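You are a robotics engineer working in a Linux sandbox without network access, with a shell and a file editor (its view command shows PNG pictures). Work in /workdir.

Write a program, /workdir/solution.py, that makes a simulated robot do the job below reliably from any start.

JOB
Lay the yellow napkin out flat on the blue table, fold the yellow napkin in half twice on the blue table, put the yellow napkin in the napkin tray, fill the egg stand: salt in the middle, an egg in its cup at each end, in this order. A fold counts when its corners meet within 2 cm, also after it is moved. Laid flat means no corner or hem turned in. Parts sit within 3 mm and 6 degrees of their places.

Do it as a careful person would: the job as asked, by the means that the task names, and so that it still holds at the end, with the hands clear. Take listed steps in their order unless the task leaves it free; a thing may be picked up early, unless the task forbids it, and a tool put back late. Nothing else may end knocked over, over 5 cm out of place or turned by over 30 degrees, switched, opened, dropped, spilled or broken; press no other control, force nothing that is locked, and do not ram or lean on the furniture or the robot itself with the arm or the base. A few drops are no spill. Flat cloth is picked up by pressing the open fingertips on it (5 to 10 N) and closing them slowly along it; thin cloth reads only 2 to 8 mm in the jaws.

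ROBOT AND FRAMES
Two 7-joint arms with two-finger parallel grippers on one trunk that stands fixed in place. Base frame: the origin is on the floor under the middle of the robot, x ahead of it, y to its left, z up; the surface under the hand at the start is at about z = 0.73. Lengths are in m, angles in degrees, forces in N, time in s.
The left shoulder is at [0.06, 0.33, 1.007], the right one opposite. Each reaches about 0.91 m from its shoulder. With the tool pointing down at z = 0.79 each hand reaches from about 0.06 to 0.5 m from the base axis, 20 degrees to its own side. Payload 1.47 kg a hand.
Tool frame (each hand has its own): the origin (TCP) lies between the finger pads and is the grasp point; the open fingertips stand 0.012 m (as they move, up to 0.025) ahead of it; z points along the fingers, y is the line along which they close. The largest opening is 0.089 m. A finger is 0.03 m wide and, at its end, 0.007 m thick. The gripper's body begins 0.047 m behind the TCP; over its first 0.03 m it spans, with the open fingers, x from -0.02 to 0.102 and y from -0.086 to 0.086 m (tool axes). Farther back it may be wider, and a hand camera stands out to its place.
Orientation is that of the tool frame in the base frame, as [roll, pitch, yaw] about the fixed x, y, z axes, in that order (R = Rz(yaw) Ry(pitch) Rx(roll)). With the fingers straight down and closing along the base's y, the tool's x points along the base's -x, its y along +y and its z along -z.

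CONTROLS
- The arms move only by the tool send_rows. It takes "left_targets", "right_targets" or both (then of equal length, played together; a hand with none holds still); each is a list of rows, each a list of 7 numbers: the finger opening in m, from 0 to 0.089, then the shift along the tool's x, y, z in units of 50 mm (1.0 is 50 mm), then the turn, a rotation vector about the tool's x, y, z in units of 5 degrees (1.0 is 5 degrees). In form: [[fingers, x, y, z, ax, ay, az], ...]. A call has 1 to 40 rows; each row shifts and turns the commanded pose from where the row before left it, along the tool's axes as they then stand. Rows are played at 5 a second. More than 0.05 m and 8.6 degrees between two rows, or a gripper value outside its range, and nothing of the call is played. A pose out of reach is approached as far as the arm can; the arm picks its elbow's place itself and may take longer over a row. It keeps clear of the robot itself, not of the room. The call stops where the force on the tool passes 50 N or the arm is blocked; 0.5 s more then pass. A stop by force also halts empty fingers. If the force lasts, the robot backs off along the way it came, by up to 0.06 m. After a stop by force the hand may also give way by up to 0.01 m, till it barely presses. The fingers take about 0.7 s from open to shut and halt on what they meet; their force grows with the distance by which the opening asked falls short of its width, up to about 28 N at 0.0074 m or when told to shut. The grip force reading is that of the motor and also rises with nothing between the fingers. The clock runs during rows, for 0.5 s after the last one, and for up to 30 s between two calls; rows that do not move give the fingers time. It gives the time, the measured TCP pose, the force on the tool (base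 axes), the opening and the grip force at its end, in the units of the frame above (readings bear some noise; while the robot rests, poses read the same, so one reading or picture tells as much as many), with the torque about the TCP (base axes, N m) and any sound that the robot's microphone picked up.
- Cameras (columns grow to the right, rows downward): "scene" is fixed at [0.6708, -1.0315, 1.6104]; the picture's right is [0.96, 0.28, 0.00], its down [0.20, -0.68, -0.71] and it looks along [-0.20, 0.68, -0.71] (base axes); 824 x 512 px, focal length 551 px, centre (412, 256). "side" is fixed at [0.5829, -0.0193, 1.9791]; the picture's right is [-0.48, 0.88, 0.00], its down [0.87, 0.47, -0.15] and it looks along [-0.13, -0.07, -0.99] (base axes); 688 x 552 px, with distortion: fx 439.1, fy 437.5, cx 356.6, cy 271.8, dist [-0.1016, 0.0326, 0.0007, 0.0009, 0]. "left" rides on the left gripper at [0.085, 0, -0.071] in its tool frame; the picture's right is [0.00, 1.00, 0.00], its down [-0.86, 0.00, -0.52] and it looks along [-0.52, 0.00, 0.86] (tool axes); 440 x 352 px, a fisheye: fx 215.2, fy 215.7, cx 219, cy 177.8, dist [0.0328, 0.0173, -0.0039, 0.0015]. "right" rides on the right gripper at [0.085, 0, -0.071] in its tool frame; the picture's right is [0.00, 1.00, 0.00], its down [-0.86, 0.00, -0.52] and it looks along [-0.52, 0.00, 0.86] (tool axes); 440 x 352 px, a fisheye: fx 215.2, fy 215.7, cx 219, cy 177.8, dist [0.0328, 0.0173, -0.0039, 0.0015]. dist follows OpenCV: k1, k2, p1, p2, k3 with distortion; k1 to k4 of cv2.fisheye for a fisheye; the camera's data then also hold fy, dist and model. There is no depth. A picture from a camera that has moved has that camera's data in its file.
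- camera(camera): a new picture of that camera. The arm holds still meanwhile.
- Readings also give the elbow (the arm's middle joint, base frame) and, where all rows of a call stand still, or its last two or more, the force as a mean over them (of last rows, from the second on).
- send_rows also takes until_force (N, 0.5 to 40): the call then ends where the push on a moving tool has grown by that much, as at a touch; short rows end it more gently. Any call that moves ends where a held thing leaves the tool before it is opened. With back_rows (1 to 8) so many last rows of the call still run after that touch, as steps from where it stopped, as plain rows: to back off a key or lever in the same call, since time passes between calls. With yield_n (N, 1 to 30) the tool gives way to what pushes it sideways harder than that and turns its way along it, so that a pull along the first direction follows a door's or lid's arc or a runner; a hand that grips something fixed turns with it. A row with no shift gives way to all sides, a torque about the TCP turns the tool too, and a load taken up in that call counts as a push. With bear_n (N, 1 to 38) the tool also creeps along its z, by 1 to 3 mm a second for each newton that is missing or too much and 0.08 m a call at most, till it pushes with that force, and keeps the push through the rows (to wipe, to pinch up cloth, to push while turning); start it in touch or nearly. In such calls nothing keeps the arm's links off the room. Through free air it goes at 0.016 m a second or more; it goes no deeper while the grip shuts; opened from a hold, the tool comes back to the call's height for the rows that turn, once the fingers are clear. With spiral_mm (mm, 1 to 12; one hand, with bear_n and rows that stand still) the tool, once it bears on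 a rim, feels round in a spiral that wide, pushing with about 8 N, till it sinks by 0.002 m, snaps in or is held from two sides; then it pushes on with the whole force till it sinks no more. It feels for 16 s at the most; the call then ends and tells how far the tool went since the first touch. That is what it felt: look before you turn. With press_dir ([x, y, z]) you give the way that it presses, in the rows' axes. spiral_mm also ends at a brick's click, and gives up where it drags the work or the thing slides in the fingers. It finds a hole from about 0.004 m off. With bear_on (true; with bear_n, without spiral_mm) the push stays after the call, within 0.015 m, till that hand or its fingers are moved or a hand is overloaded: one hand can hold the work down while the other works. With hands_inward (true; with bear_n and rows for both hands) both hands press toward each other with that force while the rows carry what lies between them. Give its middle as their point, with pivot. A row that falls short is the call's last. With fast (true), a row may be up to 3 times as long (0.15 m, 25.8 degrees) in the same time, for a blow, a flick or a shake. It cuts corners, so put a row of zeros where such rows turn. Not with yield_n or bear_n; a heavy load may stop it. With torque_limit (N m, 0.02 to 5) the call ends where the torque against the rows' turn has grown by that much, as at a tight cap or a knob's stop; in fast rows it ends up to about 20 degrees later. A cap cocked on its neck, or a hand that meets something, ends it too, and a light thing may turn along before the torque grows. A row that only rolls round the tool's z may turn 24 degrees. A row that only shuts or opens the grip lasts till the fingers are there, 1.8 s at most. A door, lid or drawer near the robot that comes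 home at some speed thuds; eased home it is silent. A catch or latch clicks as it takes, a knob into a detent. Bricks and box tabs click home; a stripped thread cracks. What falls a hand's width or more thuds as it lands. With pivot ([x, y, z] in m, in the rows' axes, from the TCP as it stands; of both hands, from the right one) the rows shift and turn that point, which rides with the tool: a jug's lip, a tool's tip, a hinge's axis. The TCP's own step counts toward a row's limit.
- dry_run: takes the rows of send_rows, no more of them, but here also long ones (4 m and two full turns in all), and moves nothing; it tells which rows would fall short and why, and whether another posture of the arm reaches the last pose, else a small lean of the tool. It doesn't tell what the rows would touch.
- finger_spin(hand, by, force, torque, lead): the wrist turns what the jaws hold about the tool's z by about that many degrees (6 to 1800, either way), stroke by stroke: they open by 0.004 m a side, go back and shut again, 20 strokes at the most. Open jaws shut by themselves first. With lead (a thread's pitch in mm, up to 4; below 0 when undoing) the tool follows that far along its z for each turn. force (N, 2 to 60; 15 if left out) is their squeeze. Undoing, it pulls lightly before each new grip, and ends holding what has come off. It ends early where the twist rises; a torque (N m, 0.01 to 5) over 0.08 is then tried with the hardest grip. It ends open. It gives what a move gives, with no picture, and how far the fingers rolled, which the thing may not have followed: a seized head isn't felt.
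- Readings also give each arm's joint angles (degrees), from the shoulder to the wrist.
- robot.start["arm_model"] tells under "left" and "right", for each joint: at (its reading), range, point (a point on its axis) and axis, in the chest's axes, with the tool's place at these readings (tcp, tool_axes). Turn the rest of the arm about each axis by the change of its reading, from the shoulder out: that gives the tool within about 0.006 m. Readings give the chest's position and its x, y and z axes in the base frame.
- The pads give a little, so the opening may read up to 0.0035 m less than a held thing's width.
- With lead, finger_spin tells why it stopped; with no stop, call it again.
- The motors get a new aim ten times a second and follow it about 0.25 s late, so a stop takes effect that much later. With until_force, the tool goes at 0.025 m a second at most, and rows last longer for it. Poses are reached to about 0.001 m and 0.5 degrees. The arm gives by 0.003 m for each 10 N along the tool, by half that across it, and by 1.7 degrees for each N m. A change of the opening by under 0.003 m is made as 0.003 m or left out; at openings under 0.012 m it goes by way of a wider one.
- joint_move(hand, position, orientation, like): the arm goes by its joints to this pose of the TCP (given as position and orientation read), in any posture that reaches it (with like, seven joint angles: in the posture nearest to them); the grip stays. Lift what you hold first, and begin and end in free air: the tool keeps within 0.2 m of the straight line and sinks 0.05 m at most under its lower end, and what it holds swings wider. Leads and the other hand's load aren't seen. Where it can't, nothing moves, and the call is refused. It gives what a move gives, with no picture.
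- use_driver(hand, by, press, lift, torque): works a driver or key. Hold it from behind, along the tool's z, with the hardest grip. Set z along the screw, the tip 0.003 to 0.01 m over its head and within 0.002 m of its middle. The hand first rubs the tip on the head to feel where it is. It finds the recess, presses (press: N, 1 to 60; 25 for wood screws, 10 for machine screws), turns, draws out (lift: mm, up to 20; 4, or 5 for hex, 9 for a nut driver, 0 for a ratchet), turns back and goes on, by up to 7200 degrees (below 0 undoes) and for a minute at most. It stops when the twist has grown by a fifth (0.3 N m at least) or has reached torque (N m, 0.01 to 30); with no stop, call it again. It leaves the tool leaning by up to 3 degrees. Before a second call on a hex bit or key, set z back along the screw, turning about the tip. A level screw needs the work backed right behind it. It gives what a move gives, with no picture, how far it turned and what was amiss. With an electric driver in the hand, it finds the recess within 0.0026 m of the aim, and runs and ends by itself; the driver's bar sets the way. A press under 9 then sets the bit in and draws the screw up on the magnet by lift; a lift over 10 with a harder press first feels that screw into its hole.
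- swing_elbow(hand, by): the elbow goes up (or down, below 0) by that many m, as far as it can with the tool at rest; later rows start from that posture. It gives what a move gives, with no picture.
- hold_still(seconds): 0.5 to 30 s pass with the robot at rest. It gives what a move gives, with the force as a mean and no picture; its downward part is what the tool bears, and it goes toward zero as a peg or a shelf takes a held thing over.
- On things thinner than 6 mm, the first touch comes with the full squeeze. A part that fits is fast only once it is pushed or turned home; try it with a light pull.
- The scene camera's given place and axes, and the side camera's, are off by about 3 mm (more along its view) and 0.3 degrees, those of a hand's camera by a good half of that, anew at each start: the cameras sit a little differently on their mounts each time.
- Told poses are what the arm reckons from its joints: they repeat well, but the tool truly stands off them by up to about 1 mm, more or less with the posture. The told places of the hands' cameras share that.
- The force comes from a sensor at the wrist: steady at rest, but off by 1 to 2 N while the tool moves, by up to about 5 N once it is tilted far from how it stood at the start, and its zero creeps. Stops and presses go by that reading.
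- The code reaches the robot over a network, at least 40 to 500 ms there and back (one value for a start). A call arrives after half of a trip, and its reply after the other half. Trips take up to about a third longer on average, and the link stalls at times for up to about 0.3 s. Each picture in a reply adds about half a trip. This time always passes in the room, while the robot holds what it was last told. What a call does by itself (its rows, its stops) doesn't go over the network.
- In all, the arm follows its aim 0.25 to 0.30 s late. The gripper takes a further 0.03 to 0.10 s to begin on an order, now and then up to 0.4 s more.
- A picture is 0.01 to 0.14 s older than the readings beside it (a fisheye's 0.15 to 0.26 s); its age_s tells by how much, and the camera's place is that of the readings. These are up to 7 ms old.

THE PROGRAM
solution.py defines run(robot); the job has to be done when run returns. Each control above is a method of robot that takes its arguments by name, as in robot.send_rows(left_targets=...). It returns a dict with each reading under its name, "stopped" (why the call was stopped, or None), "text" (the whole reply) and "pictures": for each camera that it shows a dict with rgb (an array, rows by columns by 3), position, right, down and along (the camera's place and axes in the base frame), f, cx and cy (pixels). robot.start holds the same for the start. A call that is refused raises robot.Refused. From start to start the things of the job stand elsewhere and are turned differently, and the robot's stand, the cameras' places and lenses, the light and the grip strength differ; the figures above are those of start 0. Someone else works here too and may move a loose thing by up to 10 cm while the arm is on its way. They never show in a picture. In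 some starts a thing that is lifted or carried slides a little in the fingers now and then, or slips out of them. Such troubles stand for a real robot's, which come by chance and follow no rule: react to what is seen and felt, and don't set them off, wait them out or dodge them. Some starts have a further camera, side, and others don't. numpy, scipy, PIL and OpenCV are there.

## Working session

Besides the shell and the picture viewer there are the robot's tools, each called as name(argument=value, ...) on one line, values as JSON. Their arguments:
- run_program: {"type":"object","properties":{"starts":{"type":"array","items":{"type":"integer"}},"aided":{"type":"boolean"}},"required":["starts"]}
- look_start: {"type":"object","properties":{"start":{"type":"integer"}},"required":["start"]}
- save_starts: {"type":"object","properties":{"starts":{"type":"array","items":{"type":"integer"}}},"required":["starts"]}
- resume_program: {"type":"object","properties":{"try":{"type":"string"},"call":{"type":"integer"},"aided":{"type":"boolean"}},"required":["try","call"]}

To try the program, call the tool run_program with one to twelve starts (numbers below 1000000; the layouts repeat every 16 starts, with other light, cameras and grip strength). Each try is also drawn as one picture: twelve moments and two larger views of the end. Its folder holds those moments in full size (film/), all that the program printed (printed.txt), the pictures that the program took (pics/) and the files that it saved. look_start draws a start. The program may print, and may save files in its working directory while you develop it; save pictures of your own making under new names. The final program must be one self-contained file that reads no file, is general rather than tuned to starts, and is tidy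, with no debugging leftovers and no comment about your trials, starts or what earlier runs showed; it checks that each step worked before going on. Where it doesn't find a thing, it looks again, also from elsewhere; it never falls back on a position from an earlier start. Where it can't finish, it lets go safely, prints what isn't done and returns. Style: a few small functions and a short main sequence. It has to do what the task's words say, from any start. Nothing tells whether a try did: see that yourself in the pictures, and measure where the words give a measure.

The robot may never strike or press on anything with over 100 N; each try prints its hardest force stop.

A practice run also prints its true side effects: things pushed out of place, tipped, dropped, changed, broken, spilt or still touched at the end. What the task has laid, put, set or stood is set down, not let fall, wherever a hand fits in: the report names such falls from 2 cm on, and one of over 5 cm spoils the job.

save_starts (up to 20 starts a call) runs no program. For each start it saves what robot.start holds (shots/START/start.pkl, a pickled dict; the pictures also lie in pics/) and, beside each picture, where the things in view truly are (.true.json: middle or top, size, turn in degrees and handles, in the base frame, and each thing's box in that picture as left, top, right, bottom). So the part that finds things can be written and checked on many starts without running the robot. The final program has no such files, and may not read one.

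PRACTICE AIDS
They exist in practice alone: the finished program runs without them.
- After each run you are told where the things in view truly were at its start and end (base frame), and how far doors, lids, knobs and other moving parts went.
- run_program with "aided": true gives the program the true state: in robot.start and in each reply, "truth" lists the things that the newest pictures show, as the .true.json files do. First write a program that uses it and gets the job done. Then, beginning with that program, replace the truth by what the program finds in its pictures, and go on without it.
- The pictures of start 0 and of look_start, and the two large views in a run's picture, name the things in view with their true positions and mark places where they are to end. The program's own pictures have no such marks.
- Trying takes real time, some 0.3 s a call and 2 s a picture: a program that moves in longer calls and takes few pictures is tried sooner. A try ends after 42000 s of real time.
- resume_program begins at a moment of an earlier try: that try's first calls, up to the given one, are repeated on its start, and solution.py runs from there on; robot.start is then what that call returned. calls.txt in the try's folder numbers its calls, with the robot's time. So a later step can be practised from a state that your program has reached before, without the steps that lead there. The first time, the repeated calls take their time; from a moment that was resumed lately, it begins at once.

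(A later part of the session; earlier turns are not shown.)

```bash
cd /workdir; cat src/g_cloth.py
```

```text
# ---------------------------------------------------------------- handling cloth

HELD = 0.0011           # the jaws read more than this with cloth between them
MARGIN = 0.008          # from the cloth's edge to the finger that starts outside it
HEM_BITE = 0.026
# Ways to let go: the opening, then the hand's distances from the end and its heights as it leaves.
STROKE = 0.03, (-0.013, 0.003), (-0.05, 0.003), (-0.05, 0.04), (-0.05, 0.11)
LOOSEN = 0.045, (-0.019, 0.004), (-0.019, 0.012), (-0.019, 0.04), (-0.019, 0.11)
LEANS = Rotation.from_euler('YX', sorted(itertools.product(range(-25, 46, 5), (0, -4, 4, -8, 8)),
                                         key=lambda lean: abs(lean[0]) + 4 * abs(lean[1])), degrees=True).as_matrix()


def tips_at(xy, height, axes, opening):
    """The pose that puts the fingertips over this place, with the hand's lowest point so high above the table."""
    p = at(xy, 0) - TIPS * axes[:, 2]
    return p + UP * (TABLE + height - hand_points(p, axes, opening)[:, 2].min()), axes, opening


class Grip:
    """A pinch across the cloth's edge: one finger starts just outside it, the other stands a bite inside."""

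    def __init__(self, hand, site, yaw, bite):
        self.hand, self.site, self.yaw, self.bite = hand, site, yaw, bite
        self.opening, self.start, self.xy = bite + MARGIN, site.xy + site.inward * (bite - MARGIN) / 2, site.xy + site.inward * bite
        self.beyond, choices = self.xy + 0.3 * self.opening * site.inward, down(yaw) @ LEANS
        reached = np.all([in_reach(hand, at(xy, TABLE) - TIPS * choices[..., 2], choices) for xy in (self.start, self.beyond)], 0)
        self.axes, self.reached = choices[reached.argmax()], reached.any()

    def pose(self, xy, height, opening):
        """The hand over this place; of leaning fingers, the low corners count."""
        return tips_at(xy - self.axes[:2, 0] * np.clip(-0.03 * self.axes[2, 0], -0.01, 0.01), height, self.axes, opening)

    def open(self, height):
        return self.pose(self.start, height, self.opening)

    def shut(self, height):
        return self.pose(self.xy, height, 0.0)

    def lifted(self):
        return self.pose(self.beyond, 0.025, 0.0)

    def cost(self, table):
        room, outer = table.leeway(hand_points(*self.open(0))), self.site.xy - MARGIN * self.site.inward
        if not self.reached or room < 0.002 or outer[0] < table.front + 0.006:
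            return np.inf
        return 4 * abs(self.axes[2, 1]) + 0.6 * abs(self.axes[2, 0]) + 60 * max(0, 0.009 - room)


def grips_at(table, hand, site, bite):
    """The ways in which this hand can pinch at a site, each with its cost."""
    yaws = SIDE[hand] * ((SIDE[hand] * (bearing(site.inward) + 90) + 5) % 180 - 5 + np.array([0, 180]))
    grips = [Grip(hand, site, yaw, bite) for yaw in yaws if abs(yaw) < 335 and wrist_allows(hand, site.xy, yaw)]
    return [(cost, grip) for cost, grip in ((grip.cost(table), grip) for grip in grips) if cost < np.inf]


class Bar:
    """One or two grips that move as a whole; facing along its yaw, the left hand is on the left."""

    def __init__(self, grips, yaw=None):
        self.grips, self.hands = grips, [g.hand for g in grips]
        self.middle, self.span = np.mean([g.xy for g in grips], 0), np.linalg.norm(grips[0].xy - grips[-1].xy)
        self.yaw = (bearing(grips[0].xy - grips[1].xy) + 90) % 360 - 180 if yaw is None else yaw

    def each(self, pose):
        return {g.hand: pose(g) for g in self.grips}

    def pose(self, middle, height, yaw, opening=0.0):
        """The hands with the bar's middle over this place."""
        def pose(g):
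            xy = middle + turn(UP, yaw - self.yaw)[:2, :2] @ unit(g.xy - self.middle) * self.span / 2
            return tips_at(xy, height, reaching(g.hand, at(xy, TABLE + TIPS + height), g.yaw + yaw - self.yaw), opening)
        return self.each(pose)

    def is_roomy(self):
        """Whether the two hands and the cameras that lie between them keep apart."""
        cameras = sum(max(0, SIDE[g.hand] * heading(g.yaw - self.yaw)[1]) for g in self.grips)
        return abs(self.yaw) < 115 and self.span > 0.12 + max(0.05 * cameras, 0.03 * cameras + 0.085 * ramp(abs(self.yaw), 40, 80))

    def can_turn(self, yaw, xy):
        return all(-8 < SIDE[g.hand] * (g.yaw + yaw - self.yaw) < 335 and wrist_allows(g.hand, xy, g.yaw + yaw - self.yaw) for g in self.grips)

    def laying(self, end, yaw, way, path, release, floor=0.0):
        """Poses that lead along this way to the end and let go there."""
        opening, *leaving = release
        return [self.pose(end - back * way, floor + height, yaw, width)
                for steps, width in (((*path, (0, 0.005)), 0.0), (leaving, opening)) for back, height in steps]

    def can(self, arms, table, legs):
        """Whether the hands reach the cloth and then these poses, clear of each other and of the things."""
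        above, on = (self.each(lambda g: g.open(height)) for height in (0.12, 0))
        return all(is_clear(table, leg) for leg in (on, *legs)) and arms.can(above, on, self.each(Grip.lifted), *legs[:-3])


def is_clear(table, poses):
    """Whether hands in these poses are clear of the things and of each other."""
    bodies = [hand_points(*pose) for pose in poses.values()]
    return table.leeway(np.concatenate(bodies)) > 0.002 and (len(bodies) == 1 or spatial.distance.cdist(*bodies).min() > 0.012)


def holding(arms, hands):
    return [h for h in hands if arms.width(h) > HELD]


def let_go(arms, hands):
    arms.move({'rows': 2, **{h: (None, None, 0.035) for h in hands}}, {'step': 0.02, **{h: (arms.position(h) + UP * 0.04,) for h in hands}},
              {h: (at(arms.position(h), max(CLEAR, arms.position(h)[2] + 0.04)),) for h in hands})


def withdraw(arms, table):
    """Sets down on the table whatever the hands still hold, and raises them."""
    held = [h for h in HANDS if arms.width(h) - arms.grip[h] > HELD]
    if held:
        inward = max(0, *(table.front + 0.2 - arms.position(h)[0] for h in held)) * (arms.width(held[0]) < 0.02)
        arms.move({h: (arms.position(h) + (inward, 0, 0.02),) for h in held}, step=0.02)
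        arms.move({h: (at(arms.position(h), TABLE + TIPS + 0.01),) for h in held}, step=0.005, until_force=3)
        arms.move({'rows': 4, **{h: (None, None, arms.width(h) + 0.015) for h in held}})
    arms.move({h: (at(arms.position(h), max(arms.position(h)[2], 0.95)),) for h in HANDS}, step=0.02)


def approach(arms, patch, bar):
    """Brings the bar's hands over their sites, and the other hand out of the way. Gives whether they got there."""
    make_room(arms, patch, bar)
    return not arms.travel(bar.each(lambda g: g.open(0.12)))


def make_room(arms, patch, bar):
    for hand in set(HANDS) - set(bar.hands):
        arms.travel({hand: (at(arms.position(hand), max(arms.position(hand)[2] + 0.03, CLEAR)), None, OPEN)}, {hand: aside(hand, patch.centre)})


def bear_down(arms, poses, force):
    """Lowers the hands to poses on the table and presses; False, with the hands raised, if they meet something on the way."""
    def lifted(height):
        return {h: (p + UP * height, *rest) for h, (p, *rest) in poses.items()}
    if not arms.move(lifted(0.03)):
        arms.move(lifted(0.004), step=0.005, until_force=8)
    if max(np.linalg.norm(arms.position(h) - pose[0]) for h, pose in poses.items()) > 0.013:
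        log('BLOCKED', [arms.position(h) - pose[0] for h, pose in poses.items()])
        arms.move(lifted(0.12))
        return False
    arms.move({'rows': 5, **{h: () for h in poses}}, bear_n=force)
    return True


def pinch(arms, bar, force=10):
    """Presses on the cloth, gathers it between the fingers and lifts it a little. Gives the grips that failed, and then lets go."""
    if not bear_down(arms, bar.each(lambda g: g.open(0)), force):
        return bar.grips
    closing = bar.each(lambda g: (arms.position(g.hand) + at(g.xy - g.start, 0), None, 0.0))
    arms.move({'rows': max(6, round(bar.grips[0].opening / 0.005)), **closing}, bear_n=force)
    widths = np.array([arms.width(h) for h in bar.hands])
    arms.move(bar.each(lambda g: g.lifted()[:1]), step=0.012)
    log('pinch', [(g.hand[0], np.round(g.xy, 3).tolist(), round(g.yaw), np.round(g.axes[2, :2], 2).tolist()) for g in bar.grips], widths, np.array([arms.width(h) for h in bar.hands]))
    failed = [g for g in bar.grips if not HELD < arms.width(g.hand) < 0.02]
    if failed:
        arms.move(bar.each(lambda g: g.shut(0.012)[:2]), step=0.015)
        arms.move({**bar.each(lambda g: g.open(0.012)), 'rows': 4}, {**bar.each(lambda g: g.open(0.04)), 'step': 0.02}, bar.each(lambda g: g.open(0.12)))
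    return failed


def lifting(bar, over, goal, yaw, hang):
    """Poses that raise the napkin over this place and take it, turning, to the goal."""
    stages = (0.7 * bar.middle + 0.3 * over, 0.4, 0), (0.3 * bar.middle + 0.4 * over + 0.3 * goal, 0.8, 0.25), ((over + goal) / 2, 1, 0.6), (goal, 1, 1)
    return [bar.pose(xy, share * (hang + 0.01), bar.yaw + part * (yaw - bar.yaw)) for xy, share, part in stages]


def stretch(arms, bar, middle, height, yaw, span):
    """Draws the hands apart to this span, or till the cloth between them is taut."""
    if span > bar.span + 0.006:
        bar.span = span
        arms.move(bar.pose(middle, height, yaw), step=0.005, until_force=2)
        tips = [arms.position(h) + TIPS * arms.axes(h)[:, 2] for h in HANDS]
        bar.span = min(span, np.linalg.norm(tips[0] - tips[1]) - 0.005 * bool(arms.state['stopped']))
    log('stretched', bar.span, [arms.width(h) for h in HANDS])


def is_down(arms, poses):
    return all(arms.position(h)[2] < p[2] + 0.03 and np.linalg.norm(arms.position(h) - p) < 0.08 for h, (p, _, _) in poses.items())


def lay(arms, legs):
    """Follows these poses down to the table, lets go there and leaves."""
    *path, end, opened, stroked, raised, clear = legs
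    arms.move(*path, {**end, 'step': 0.015}, {'rows': 1}, step=0.035)
    if not is_down(arms, end):
        for hand in end:
            arms.swing_elbow(hand, 0.3)
        arms.move(end, {'rows': 1}, step=0.02)
    if not is_down(arms, end):
        raise Failed('the arms cannot lay the napkin down')
    log('tips', np.array([arms.position(h) + TIPS * arms.axes(h)[:, 2] for h in end]), [arms.width(h) for h in end])
    log('forces', *(arms.state[h + '_force'] for h in end), *(arms.state[h + '_torque'] for h in end), *(arms.position(h) - end[h][0] for h in end))
    arms.move({**opened, 'rows': 2}, {'rows': 1})
    log('opened', *(arms.position(h) - opened[h][0] for h in end), *(arms.state[h + '_force'] for h in end))
    arms.move({**stroked, 'step': 0.01}, {**raised, 'step': 0.02}, clear)


# ---------------------------------------------------------------- laying the napkin out

def farthest(patch, bar):
    """How far beyond the patch's centre the bar's hands reach the table with some bend left in the arms."""
    aside_by = max(0.33 - SIDE[h] * patch.centre[1] - bar.span / 2 for h in bar.hands)
    return min(0.76, 0.06 + np.sqrt(0.78 ** 2 - aside_by ** 2)) - patch.centre[0]


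def spreading(table, patch, bar, whole, toward):
    """How far the napkin hangs from this bar, where the bar starts to lay it in the patch, and its poses from there.

    It is laid toward the robot, or else away from it, so that its free end is drawn over the table's front edge.
    """
    hang = np.hypot(CLOTH, 0 if whole else CLOTH - 2 * INSET - bar.span) - bar.grips[0].bite
    side = sum(SIDE[g.hand] * g.site.corner for g in bar.grips) * max(0, 0.12 - bar.span / 2) * (bar.span > 0)
    if toward:
        way, end = -patch.away, patch.point(0.025 - CLOTH / 2, 0)
        path = (hang + 0.04, hang + 0.01), (hang - 0.04, hang - 0.04), (0.04, 0.03)
    else:
        way, end = patch.away, patch.point(min(hang + 0.01 - CLOTH / 2, farthest(patch, bar)), side)
        back = min(hang + 0.08, end[0] - table.front + 0.04)
        path = (back, hang + 0.01), (back - 0.02, hang - 0.08), (0.04, 0.03)
    trails_inward = cloth_ahead(bar) * (way @ patch.away) < 0
    return hang, end - path[0][0] * way, bar.laying(end, patch.yaw, way, path, LOOSEN if trails_inward else STROKE)


def cloth_ahead(bar):
    """1 if the cloth lies ahead of the bar's grips, -1 if it lies behind them."""
    return np.mean([g.site.inward for g in bar.grips], 0) @ heading(bar.yaw)


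def bars(table, patch, outline, avoid, chance):
    """Ways to take hold of the napkin: (how much it promises to open it, the bar, whether that holds a whole hem)."""
    sites, bite = outline.sites(), 0.04 if outline.spread < 0.35 else 0.032 if outline.spread < 0.75 else HEM_BITE
    luck = [chance() - 1.5 * sum(np.linalg.norm(s.xy - xy) < 0.02 for xy in avoid)
            - 0.4 * ramp((s.xy - patch.centre) @ patch.away, 0.06, 0.14) * (1 - s.corner) for s in sites]
    options = {h: [grips_at(table, h, site, bite) for site in sites] for h in HANDS}
    for i, j in itertools.combinations(range(len(sites)), 2):
        if 0.12 < np.linalg.norm(sites[i].xy - sites[j].xy) < 0.35:
            worth, whole = outline.worth(sites[i], sites[j])
            for left, right in ((i, j), (j, i)):
                for (cost, a), (more, b) in itertools.product(options['left'][left], options['right'][right]):
                    bar = Bar([a, b])
                    if bar.is_roomy() and bar.can_turn(patch.yaw, patch.centre):
                        yield worth + luck[i] + luck[j] - cost - more - abs(bar.yaw) / 200 - 0.2 * whole * cloth_ahead(bar), bar, whole
    for hand, (i, site) in itertools.product(HANDS, enumerate(sites)):
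        for cost, grip in options[hand][i]:
            yield 0.8 * site.corner + 0.3 * site.tip + luck[i] - cost - 0.5, Bar([grip], patch.yaw), False


def choose_bar(arms, table, patch, outline, choices, may_come_back):
    """The best of these bars that the arms can work, whether it holds a whole hem, and whether to lay toward the robot."""
    budget = {1: 8, 2: 24}
    for merit, bar, whole in sorted(choices, key=lambda choice: -choice[0] - 4 * farthest(patch, choice[1])):
        toward = may_come_back and whole and cloth_ahead(bar) > 0.5
        if budget[len(bar.grips)] and is_clear(table, bar.each(lambda g: g.open(0))):
            budget[len(bar.grips)] -= 1
            hang, start, legs = spreading(table, patch, bar, whole, toward)
            if bar.can(arms, table, lifting(bar, outline.middle, start, patch.yaw, hang) + legs):
                log('BAR', merit, 'whole' if whole else '', 'toward' if toward else '', round(bar.yaw), bar.span, [round(float(g.site.corner), 2) for g in bar.grips], 'facing', cloth_ahead(bar), budget)
                mark(outline, bar)
                return bar, whole, toward
    raise Failed('there is no room to take hold of the napkin')


def spread(arms, table, patch, outline, bar, whole=False, toward=False, force=10):
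    """Lifts the napkin, draws it taut and lays it down. Gives the grips that failed to take hold."""
    failed = pinch(arms, bar, force) if approach(arms, patch, bar) else bar.grips
    if failed:
        return failed
    hang, start, _ = spreading(table, patch, bar, whole, toward)
    arms.move(*lifting(bar, outline.middle, start, patch.yaw, hang), step=0.04)
    if len(holding(arms, bar.hands)) == 2:
        stretch(arms, bar, start, hang + 0.01, patch.yaw, CLOTH - 2 * INSET if whole else min(bar.span + 0.2, CLOTH - 0.012))
    lay_down(arms, table, patch, bar, whole, toward)
    return []


def lay_down(arms, table, patch, bar, whole, toward):
    """Lays the napkin in the patch with those of the bar's hands that still hold it."""
    held = [g for g in bar.grips if g.hand in holding(arms, bar.hands)]
    if not held:
        return let_go(arms, bar.hands)
    if len(held) < len(bar.grips):
        log('LOST ONE')
        bar, whole, toward = Bar(held, bar.yaw), False, False
        make_room(arms, patch, bar)
    lay(arms, spreading(table, patch, bar, whole, toward)[2])


def smooth(arms, table, patch, outline, corner):
    """Strokes a turned-in corner outward with one finger while the other holds the cloth."""
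    site = Site(0, corner, unit(outline.middle - corner), 1.0, 1.0)
    for cost, grip in sorted((pair for h in HANDS for pair in grips_at(table, h, site, 0.06)), key=lambda pair: pair[0]):
        shut, opened, above = ({grip.hand: pose} for pose in (grip.shut(0), grip.open(0), grip.shut(0.12)))
        make_room(arms, patch, Bar([grip], patch.yaw))
        if is_clear(table, shut) and arms.can(above, shut, opened):
            truth(arms, 'rough')
            if not arms.travel(above) and bear_down(arms, shut, 4):
                arms.move({grip.hand: (arms.position(grip.hand) + at(grip.start - grip.xy, 0), None, grip.opening), 'rows': 9}, bear_n=4)
                arms.move({grip.hand: grip.open(0.03), 'step': 0.015}, {grip.hand: grip.open(0.12)})
            truth(arms, 'smooth')
            return


def lay_flat(arms, table, patch, outline):
    """Spreads the napkin again and again till it lies flat; gives its outline."""
    avoid, toward, rng = [], False, np.random.default_rng(0)
    for attempt in range(10):
        for index in range(4):
            corner = outline.facing(-patch.away)[index]
            if outline.is_flat(0.02) and outline.spread > 0.96 and np.linalg.norm(outline.nearest(corner) - corner) > 0.007:
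                log('SMOOTH', index, outline.corners, outline.blunt)
                smooth(arms, table, patch, outline, corner)
                outline = view_napkin(arms, table, patch.centre)
        if outline.is_flat(0.002 * max(1, attempt - 2)):
            return outline
        choices = bars(table, patch, outline, avoid, lambda: rng.uniform(0, 0.2))
        bar, whole, toward = choose_bar(arms, table, patch, outline, choices, not toward)
        failed = spread(arms, table, patch, outline, bar, whole, toward)
        avoid, toward = (avoid + [g.site.xy for g in failed], False) if failed else ([], toward)
        outline = view_napkin(arms, table, patch.centre)
    raise Failed('the napkin does not lie flat')
```

```bash
cd /workdir; cat src/a_head.py src/f_napkin.py src/z_main.py; cat src/c_vision.py
```

```text
"""Lays out, folds and stows the napkin, then fills the egg stand."""
import collections
import contextlib
import itertools

import cv2
import numpy as np
from scipy import ndimage, optimize, spatial, stats
from scipy.spatial.transform import Rotation

HANDS = ('left', 'right')
SIDE = {'left': 1, 'right': -1}
TABLE = 0.73
OPEN = 0.089
TIPS = 0.026            # from the TCP to the tips of nearly shut fingers
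CLOTH = 0.33            # the napkin's side
UP = np.array([0.0, 0.0, 1.0])


class Failed(Exception):
    """A step that cannot be finished."""


def unit(v):
    return np.asarray(v, float) / max(np.linalg.norm(v), 1e-9)


def heading(degrees):
    return np.array([np.cos(np.radians(degrees)), np.sin(np.radians(degrees))])


def bearing(v):
    return np.degrees(np.arctan2(v[1], v[0]))


def wrapped(degrees):
    return (degrees + 180) % 360 - 180


def at(xy, z):
    return np.array([xy[0], xy[1], z])


def best(choices):
    """The (merit, choice) pair with the most merit."""
    return max(choices, key=lambda pair: pair[0])


def turn(axis, degrees):
    return Rotation.from_rotvec(unit(axis) * np.radians(degrees)).as_matrix()



# ---------------------------------------------------------------- reading the napkin

STRIPE = 0.025
STRIPE_MARGINS = (0.017, 0.042)         # between the outer stripes and their hems
INSET = 0.015                           # from a corner to the middle of the fingers
TIP_DEPTH = 0.0043                      # how much of a corner's tip is averaged to place it

# A place to pinch: its index on the rim, how surely it is a corner of the cloth, and how far it stands out.
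Site = collections.namedtuple('Site', 'index xy inward corner tip')


def normal(v):
    return np.array([-v[1], v[0]])


def meeting(p, u, q, v):
    """Where the line through p along u meets the line through q along v."""
    return p + u * cross(q - p, v) / cross(u, v)


def quadrangle(rim):
    """The corners of the four lines that fit a rim best, counterclockwise."""
    rough = cv2.boxPoints(cv2.minAreaRect(rim.astype(np.float32))).astype(float)
    rough = rough[::1 if cross(rough[1] - rough[0], rough[2] - rough[1]) > 0 else -1]
    lines = []
    for a, b in zip(rough, np.roll(rough, -1, 0)):
        along, inward = unit(b - a), normal(unit(b - a))
        s, d = ((rim - (a + b) / 2) @ np.c_[along, inward]).T
        side = (np.abs(s) < 0.36 * np.linalg.norm(b - a)) & (d < d.mean())
        slope, depth = stats.siegelslopes(d[side][::3], s[side][::3]) if side.sum() > 9 else (0, 0)
        lines.append(((a + b) / 2 + depth * inward, along + np.clip(slope, -0.8, 0.8) * inward))
    return np.array([meeting(*last, *line) for last, line in zip(lines[-1:] + lines, lines)])


class Outline:
    """The napkin as seen from above: its rim and the quadrangle that fits it, counterclockwise, and its white stripes."""

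    def __init__(self, view, mask):
        self.view, self.rim = view, trace(view, mask)
        self.middle, self.corners = view.xy[mask].mean(0), quadrangle(self.rim)
        self.sides = np.linalg.norm(np.roll(self.corners, -1, 0) - self.corners, axis=1)
        self.blunt = spatial.distance.cdist(self.corners, self.rim).min(1)
        self.spread = cv2.contourArea(self.rim.astype(np.float32)) / CLOTH ** 2
        self.white = (view.yellow < 0.66 * np.percentile(view.yellow[mask], 70)).astype(np.float32)
        back, ahead = self.rim - np.roll(self.rim, 14, 0), np.roll(self.rim, -14, 0) - self.rim
        self.bend = np.degrees(np.arctan2(cross(back, ahead), (back * ahead).sum(1)))
        self.tips = np.flatnonzero((self.bend == ndimage.maximum_filter1d(self.bend, 25, mode='wrap')) & (self.bend > 33))

    def nearest(self, xy):
        return self.rim[np.linalg.norm(self.rim - xy, axis=1).argmin()]

    def walk(self, i, way):
        return self.rim[(i + way * np.arange(400)) % len(self.rim)]

    def stripe_beside(self, points, inward):
        """How well a stripe runs along these points at one of the margins that it keeps from a hem."""
        near = np.linspace(0.002, 0.006, 3)
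        margins = np.add.outer(STRIPE_MARGINS, (-0.002, 0, 0.002)).reshape(-1, 1, 1, 1)
        inner, outer = (self.view.sample(self.white, points + (margins + offsets[:, None, None]) * inward).mean((1, 2))
                        for offsets in (np.r_[near, STRIPE - near], np.r_[-near, STRIPE + near]))
        return (inner - outer).max()

    def corner(self, i):
        """How surely a tip is a corner of the cloth: square, with a stripe along one of its hems."""
        ahead, back = self.walk(i, 1), self.walk(i, -1)
        flanks = unit(ahead[40] - ahead[8]), unit(back[40] - back[8])
        if abs(flanks[0] @ flanks[1]) > 0.32:
            return 0.0
        apex = meeting(ahead[8], flanks[0], back[8], flanks[1])
        match = max(self.stripe_beside(apex + np.outer(np.arange(0.008, 0.06, 0.003), a), b) for a, b in (flanks, flanks[::-1]))
        return ramp(match, 0.45, 0.7) * ramp(np.linalg.norm(apex - self.rim[i]), 0.016, 0.007)

    def hem(self, i, j):
        """How surely the rim from i to j is one hem: straight, with the stripes beside it or square to it."""
        count, chord = (j - i) % len(self.rim), self.rim[j] - self.rim[i]
        straight = ramp(np.linalg.norm(chord) * 1000 / max(count, 1), 0.88, 0.96)
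        if not straight or not 80 < count < 370:
            return 0.0
        points, inward = self.walk(i, 1)[6:count - 6:4], normal(unit(chord))
        band = self.view.sample(self.white, points + np.arange(0.005, 0.05, 0.004)[:, None, None] * inward)
        square = band.mean(0).var() / (band.var() + 0.02)
        return straight * max(0.15, ramp(self.stripe_beside(points, inward), 0.25, 0.6), 0.8 * ramp(square, 0.4, 0.7))

    def sites(self):
        sites, step = [], round(INSET * 1000)
        for i in self.tips:
            ahead, back, corner, tip = self.walk(i, 1), self.walk(i, -1), self.corner(i), ramp(self.bend[i], 30, 100)
            sites += [Site(i, flank[step], way * normal(unit(flank[42] - flank[6])), corner, 0.6 * tip) for way, flank in ((1, ahead), (-1, back))]
            if self.bend[i] > 55:
                sites.append(Site(i, ahead[0], unit(ahead[25] + back[25] - 2 * ahead[0]), corner, tip))
        for i in range(0, len(self.rim), 18):
            if np.abs(np.roll(self.bend, 16 - i)[:33]).max() < 33:
                sites.append(Site(i, self.rim[i], normal(unit(self.walk(i, 1)[14] - self.walk(i, -1)[14])), 0.0, 0.0))
        return sites

    def worth(self, a, b):
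        """How much holding these two sites promises to open the napkin, and whether they end one whole hem."""
        a, b = (a, b) if (b.index - a.index) % len(self.rim) < len(self.rim) / 2 else (b, a)
        chord, hem = self.rim[b.index] - self.rim[a.index], self.hem(a.index, b.index)
        length, across = np.linalg.norm(chord), ramp(min(s.inward @ normal(unit(chord)) for s in (a, b)), 0.5, 0.9)
        whole = hem * across * ramp(length, CLOTH - 0.03, CLOTH - 0.012) * (length < CLOTH + 0.015) * ramp(min(a.tip, b.tip), 0.2, 0.4)
        doubled = hem * min(a.corner, b.corner) * (length < CLOTH - 0.03)
        ends = sum(0.8 * s.corner + 0.3 * s.tip for s in (a, b)) * (1 - 0.7 * doubled)
        return ends + min(length, 0.33) / 0.3 + (1.5 * hem + 2 * whole) * (0.7 + 0.3 * across), whole > 0.3

    def facing(self, way):
        """The corners, counterclockwise, beginning with the side that faces this way."""
        return np.roll(self.corners, -np.argmax(cross(way, np.roll(self.corners, -1, 0) - self.corners) / self.sides), 0)

    def is_flat(self, slack=0.0):
        return self.spread > 0.95 - 3 * slack and self.sides.min() > CLOTH - 0.016 - slack and self.blunt.max() < 0.009 + slack

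    def misfit(self, folds):
        """How far the rim is from the rectangle that so many true folds leave."""
        excess = np.sort(self.sides) - CLOTH / np.repeat([1 + (folds > 0), 1 + (folds > 1)], 2) - 0.003
        return max(excess.max(), -0.6 * excess.min(), self.blunt.max(), 0.1 * (0.97 - self.spread * 2 ** folds))


def aside(hand, xy):
    return at((0.38, xy[1] + SIDE[hand] * 0.3), 1.06), down(270 * SIDE[hand]), OPEN


def view_napkin(arms, table, xy, z=TABLE):
    """Looks from above, and again from elsewhere while the napkin is not wholly in view."""
    others = [table.spot(0.2, 0.5), table.spot(0.2, 0.25), table.spot(0.2, 0.75)]
    for attempt in range(5):
        xy = np.clip(xy, table.spot(0.1, 0.8), table.spot(0.26, 0.25))
        arms.settle({'right': eye(xy, 0.42, -270), 'left': aside('left', (0, min(xy[1], table.left - 0.4)))})
        view = Overhead(arms.picture('right'), xy, 0.32, z)
        mask = napkin_mask(view, table.things) & (view.xy[..., 0] > table.front - 0.03)
        if mask.sum() < 3000:
            xy = others[attempt % 3]
            continue
        outline = Outline(view, mask)
        note(arms, outline)
        if np.abs(outline.rim[:, 1] - xy[1]).max() < 0.22 or np.abs(outline.middle[1] - xy[1]) < 0.03:
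            return outline
        xy = outline.middle
    raise Failed('the napkin is not in view')


def calibrate_right(arms, xy):
    """Finds how the right camera sits on its mount: its error turns with the hand, the napkin does not."""
    views = []
    for yaw, half in ((-90, 0.1), (-270, 0.085)):
        p = at(np.clip(xy, (0.4, -0.4), (0.52, -0.1)) + 0.085 * heading(yaw), 1.06)
        arms.travel({'right': (p, down(yaw), OPEN)})
        views.append(Overhead(arms.picture('right'), xy, half).yellow)
    match = ndimage.zoom(cv2.matchTemplate(*views, cv2.TM_CCOEFF_NORMED), 121 / 31, order=3)
    shift = (np.array(np.unravel_index(match.argmax(), match.shape)) - 60) / 4000
    if match.max() > 0.8:
        arms.lens_offset['right'] += down(-270).T @ at(shift, 0) / 2
    log('lens right', arms.lens_offset['right'] * 1000, match.max())


def near_corner(arms, table, hand, expected, way):
    """The napkin's corner beside this hand, at the end from which this way leads; None if it is not near the place."""
    view = Overhead(arms.picture(hand), expected, 0.11)
    inward, steps = -SIDE[hand] * normal(way), np.arange(-0.05, 0.08, 0.001)
    cloth = view.sample(napkin_mask(view, table.things).astype(np.float32), expected + steps[:, None, None] * way + steps[:, None] * inward) > 0.5
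    if cloth.any():
        weights = cloth * np.exp(-np.add.outer(steps, steps) / TIP_DEPTH)
        tip = np.array([weights.sum(1), weights.sum(0)]) @ steps / weights.sum() - TIP_DEPTH
        return expected + tip[0] * way + tip[1] * inward if np.abs(tip).max() < 0.04 else None


def is_unmoved(arms, hand, outline, xy):
    """Whether this hand's camera shows the napkin's rim near this place where the outline has it."""
    view = Overhead(arms.picture(hand), xy, 0.09)
    drawn, near = view.covered(outline.rim), np.linalg.norm(view.xy - xy, axis=-1) < 0.045
    seen = napkin_mask(view) & near
    overlap = (drawn & seen).sum() / (drawn & near | seen).sum()
    log('unmoved', overlap)
    return overlap > 0.6


# ---------------------------------------------------------------- the job

def do_napkin(arms, table):
    patch = choose_patch(table)
    log('PATCH', patch.centre, patch.yaw, 'front', table.front, 'tray', table.one('tray').xy, table.one('tray').yaw)
    clear_patch(arms, table, patch)
    calibrate_right(arms, view_napkin(arms, table, patch.centre).middle)
    table.survey(arms, {'right': ['tray']})
    stow(arms, table, patch, fold_napkin(arms, table, patch))


def run(robot):
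    arms = Arms(robot)
    ARMS.append(arms)  # debug
    try:
        table = Table(arms)
        calibrate(arms, table)
    except (Failed, robot.Refused) as error:
        print(f'Nothing is done: {error}')
        return
    for name, step in (('napkin', do_napkin), ('egg stand', fill_stand)):
        try:
            step(arms, table)
        except (Failed, robot.Refused) as error:
            print(f'The {name} is not done: {error}')
        except Exception:  # debug
            import traceback  # debug
            log(*traceback.format_exc().split('\n')[-6:])
        truth(arms, 'end')
        withdraw(arms, table)

# ---------------------------------------------------------------- pictures

def project(pic, points):
    """Pixel (column, row) of base-frame points in a hand camera's fisheye picture."""
    v = np.asarray(points, float) - pic['position']
    x, y, z = v @ pic['right'], v @ pic['down'], v @ pic['along']
    r = np.maximum(np.hypot(x, y), 1e-9)
    angle = np.arctan2(r, z)
    scale = angle * np.polyval([*pic['dist'][::-1], 1], angle ** 2) / r
    return np.stack([pic['cx'] + pic['f'] * scale * x, pic['cy'] + pic['fy'] * scale * y], -1) - 0.5


def log_colours(pic):
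    r, g, b = np.log(cv2.GaussianBlur(pic['rgb'].astype(np.float32), (0, 0), 0.6) + 4).transpose(2, 0, 1)
    return np.dstack([r - g, g - b, g])


def table_hue(pic):
    """Redness and yellowness of the table, the bluest wide surface in a picture from well above it."""
    upper = log_colours(pic)[:210, 60:380].reshape(-1, 3)
    upper = upper[upper[:, 2] > np.log(55), :2]
    return np.median(upper[upper.sum(1) < np.percentile(upper.sum(1), 10) + 0.15], 0)


def tints(pic):
    """Per pixel, against the table's blue: redness, yellowness and brightness (log ratios)."""
    colours = log_colours(pic)
    upper = colours[:210, 60:380].reshape(-1, 3)
    off = np.abs(upper[:, :2] - pic['hue']).sum(1) + (upper[:, 2] < np.log(55))
    return colours - np.r_[pic['hue'], np.median(upper[off <= max(0.08, np.percentile(off, 3)), 2])].astype(np.float32)


class Overhead:
    """A picture laid onto a level plane: rows run along x, columns along y."""

    def __init__(self, pic, centre, half, z=TABLE, cell=0.001):
        self.cell, self.origin, self.z, self.lens = cell, np.asarray(centre[:2]) - half, z, pic['position']
        self.pic = pic  # debug
        count = np.round(2 * np.broadcast_to(half, 2) / cell).astype(int)
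        self.xy = self.origin + cell * np.moveaxis(np.indices(count), 0, -1)
        self.uv = project(pic, np.dstack([self.xy, np.full(count, z)])).astype(np.float32)
        self.red, self.yellow, self.light = cv2.remap(tints(pic), self.uv, None, cv2.INTER_LINEAR,
                                                      borderValue=(0, 0, -9)).transpose(2, 0, 1)

    def sample(self, image, xy):
        return ndimage.map_coordinates(image, np.moveaxis((xy - self.origin) / self.cell, -1, 0), order=1)

    def silhouette(self, points):
        """The polygon, counterclockwise, that a convex body covers in this view."""
        rays = points - self.lens
        flat = (self.lens + rays * (self.z - self.lens[2]) / rays[:, 2:])[:, :2]
        return flat[cv2.convexHull(flat.astype(np.float32), returnPoints=False)[:, 0]]

    def covered(self, polygon, margin=0.0):
        mask = np.zeros(self.red.shape, np.uint8)
        cv2.fillPoly(mask, [np.round((polygon - self.origin) / self.cell).astype(np.int32)[:, ::-1]], 1)
        return morph(mask, cv2.MORPH_DILATE, round(margin / self.cell))


def disc(radius):
    return cv2.getStructuringElement(cv2.MORPH_ELLIPSE, (2 * radius + 1,) * 2)


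def morph(mask, operation, radius):
    return cv2.morphologyEx(mask.astype(np.uint8), operation, disc(radius)) > 0


def napkin_mask(view, things=()):
    """The yellow cloth with its white stripes, which these things beside it must not be taken for."""
    yellow = morph((view.yellow > 0.42) & (view.yellow > 1.6 * view.red) & (view.light > -1.2), cv2.MORPH_OPEN, 2)
    wood = morph((view.red > 0.33) & (view.yellow < 1.35 * view.red), cv2.MORPH_OPEN, 4)
    pale = (view.red + view.yellow > 0.25) & (view.light > -0.7) & ~morph(wood, cv2.MORPH_DILATE, 3)
    for thing in things:
        pale &= ~view.covered(view.silhouette(thing.body()), 0.005) | (thing.kind == 'tray')
    rim = view.red + view.yellow > 0.45 * cv2.dilate(view.red + view.yellow, disc(3))
    mask = morph(yellow | (pale & rim & morph(yellow, cv2.MORPH_DILATE, 16)), cv2.MORPH_CLOSE, 2)
    labels, count = ndimage.label(morph(mask, cv2.MORPH_OPEN, 1))
    if count == 0:
        return mask
    return ndimage.binary_fill_holes(labels == 1 + np.argmax(ndimage.sum(yellow, labels, range(1, count + 1))))


def trace(view, mask):
    """The mask's outline in the base frame, counterclockwise, a point every millimetre."""
    ring = max(cv2.findContours(mask.astype(np.uint8), cv2.RETR_EXTERNAL, cv2.CHAIN_APPROX_NONE)[0], key=len)
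    ring = ndimage.gaussian_filter1d(view.origin + view.cell * ring[:, 0, ::-1], 1.2, axis=0, mode='wrap')
    ring = ring if cv2.contourArea(ring.astype(np.float32), True) > 0 else ring[::-1]
    return resample(ring)


def resample(polygon, count=None):
    """Evenly spaced points round a polygon: so many, or one every millimetre."""
    closed = np.r_[polygon, polygon[:1]]
    way = np.r_[0, np.cumsum(np.linalg.norm(np.diff(closed, axis=0), axis=1))]
    stops = np.linspace(0, way[-1], count or max(3, round(way[-1] / 0.001)), endpoint=False)
    return np.stack([np.interp(stops, way, closed[:, k]) for k in (0, 1)], 1)


def cross(a, b):
    return a[..., 0] * b[..., 1] - a[..., 1] * b[..., 0]
```

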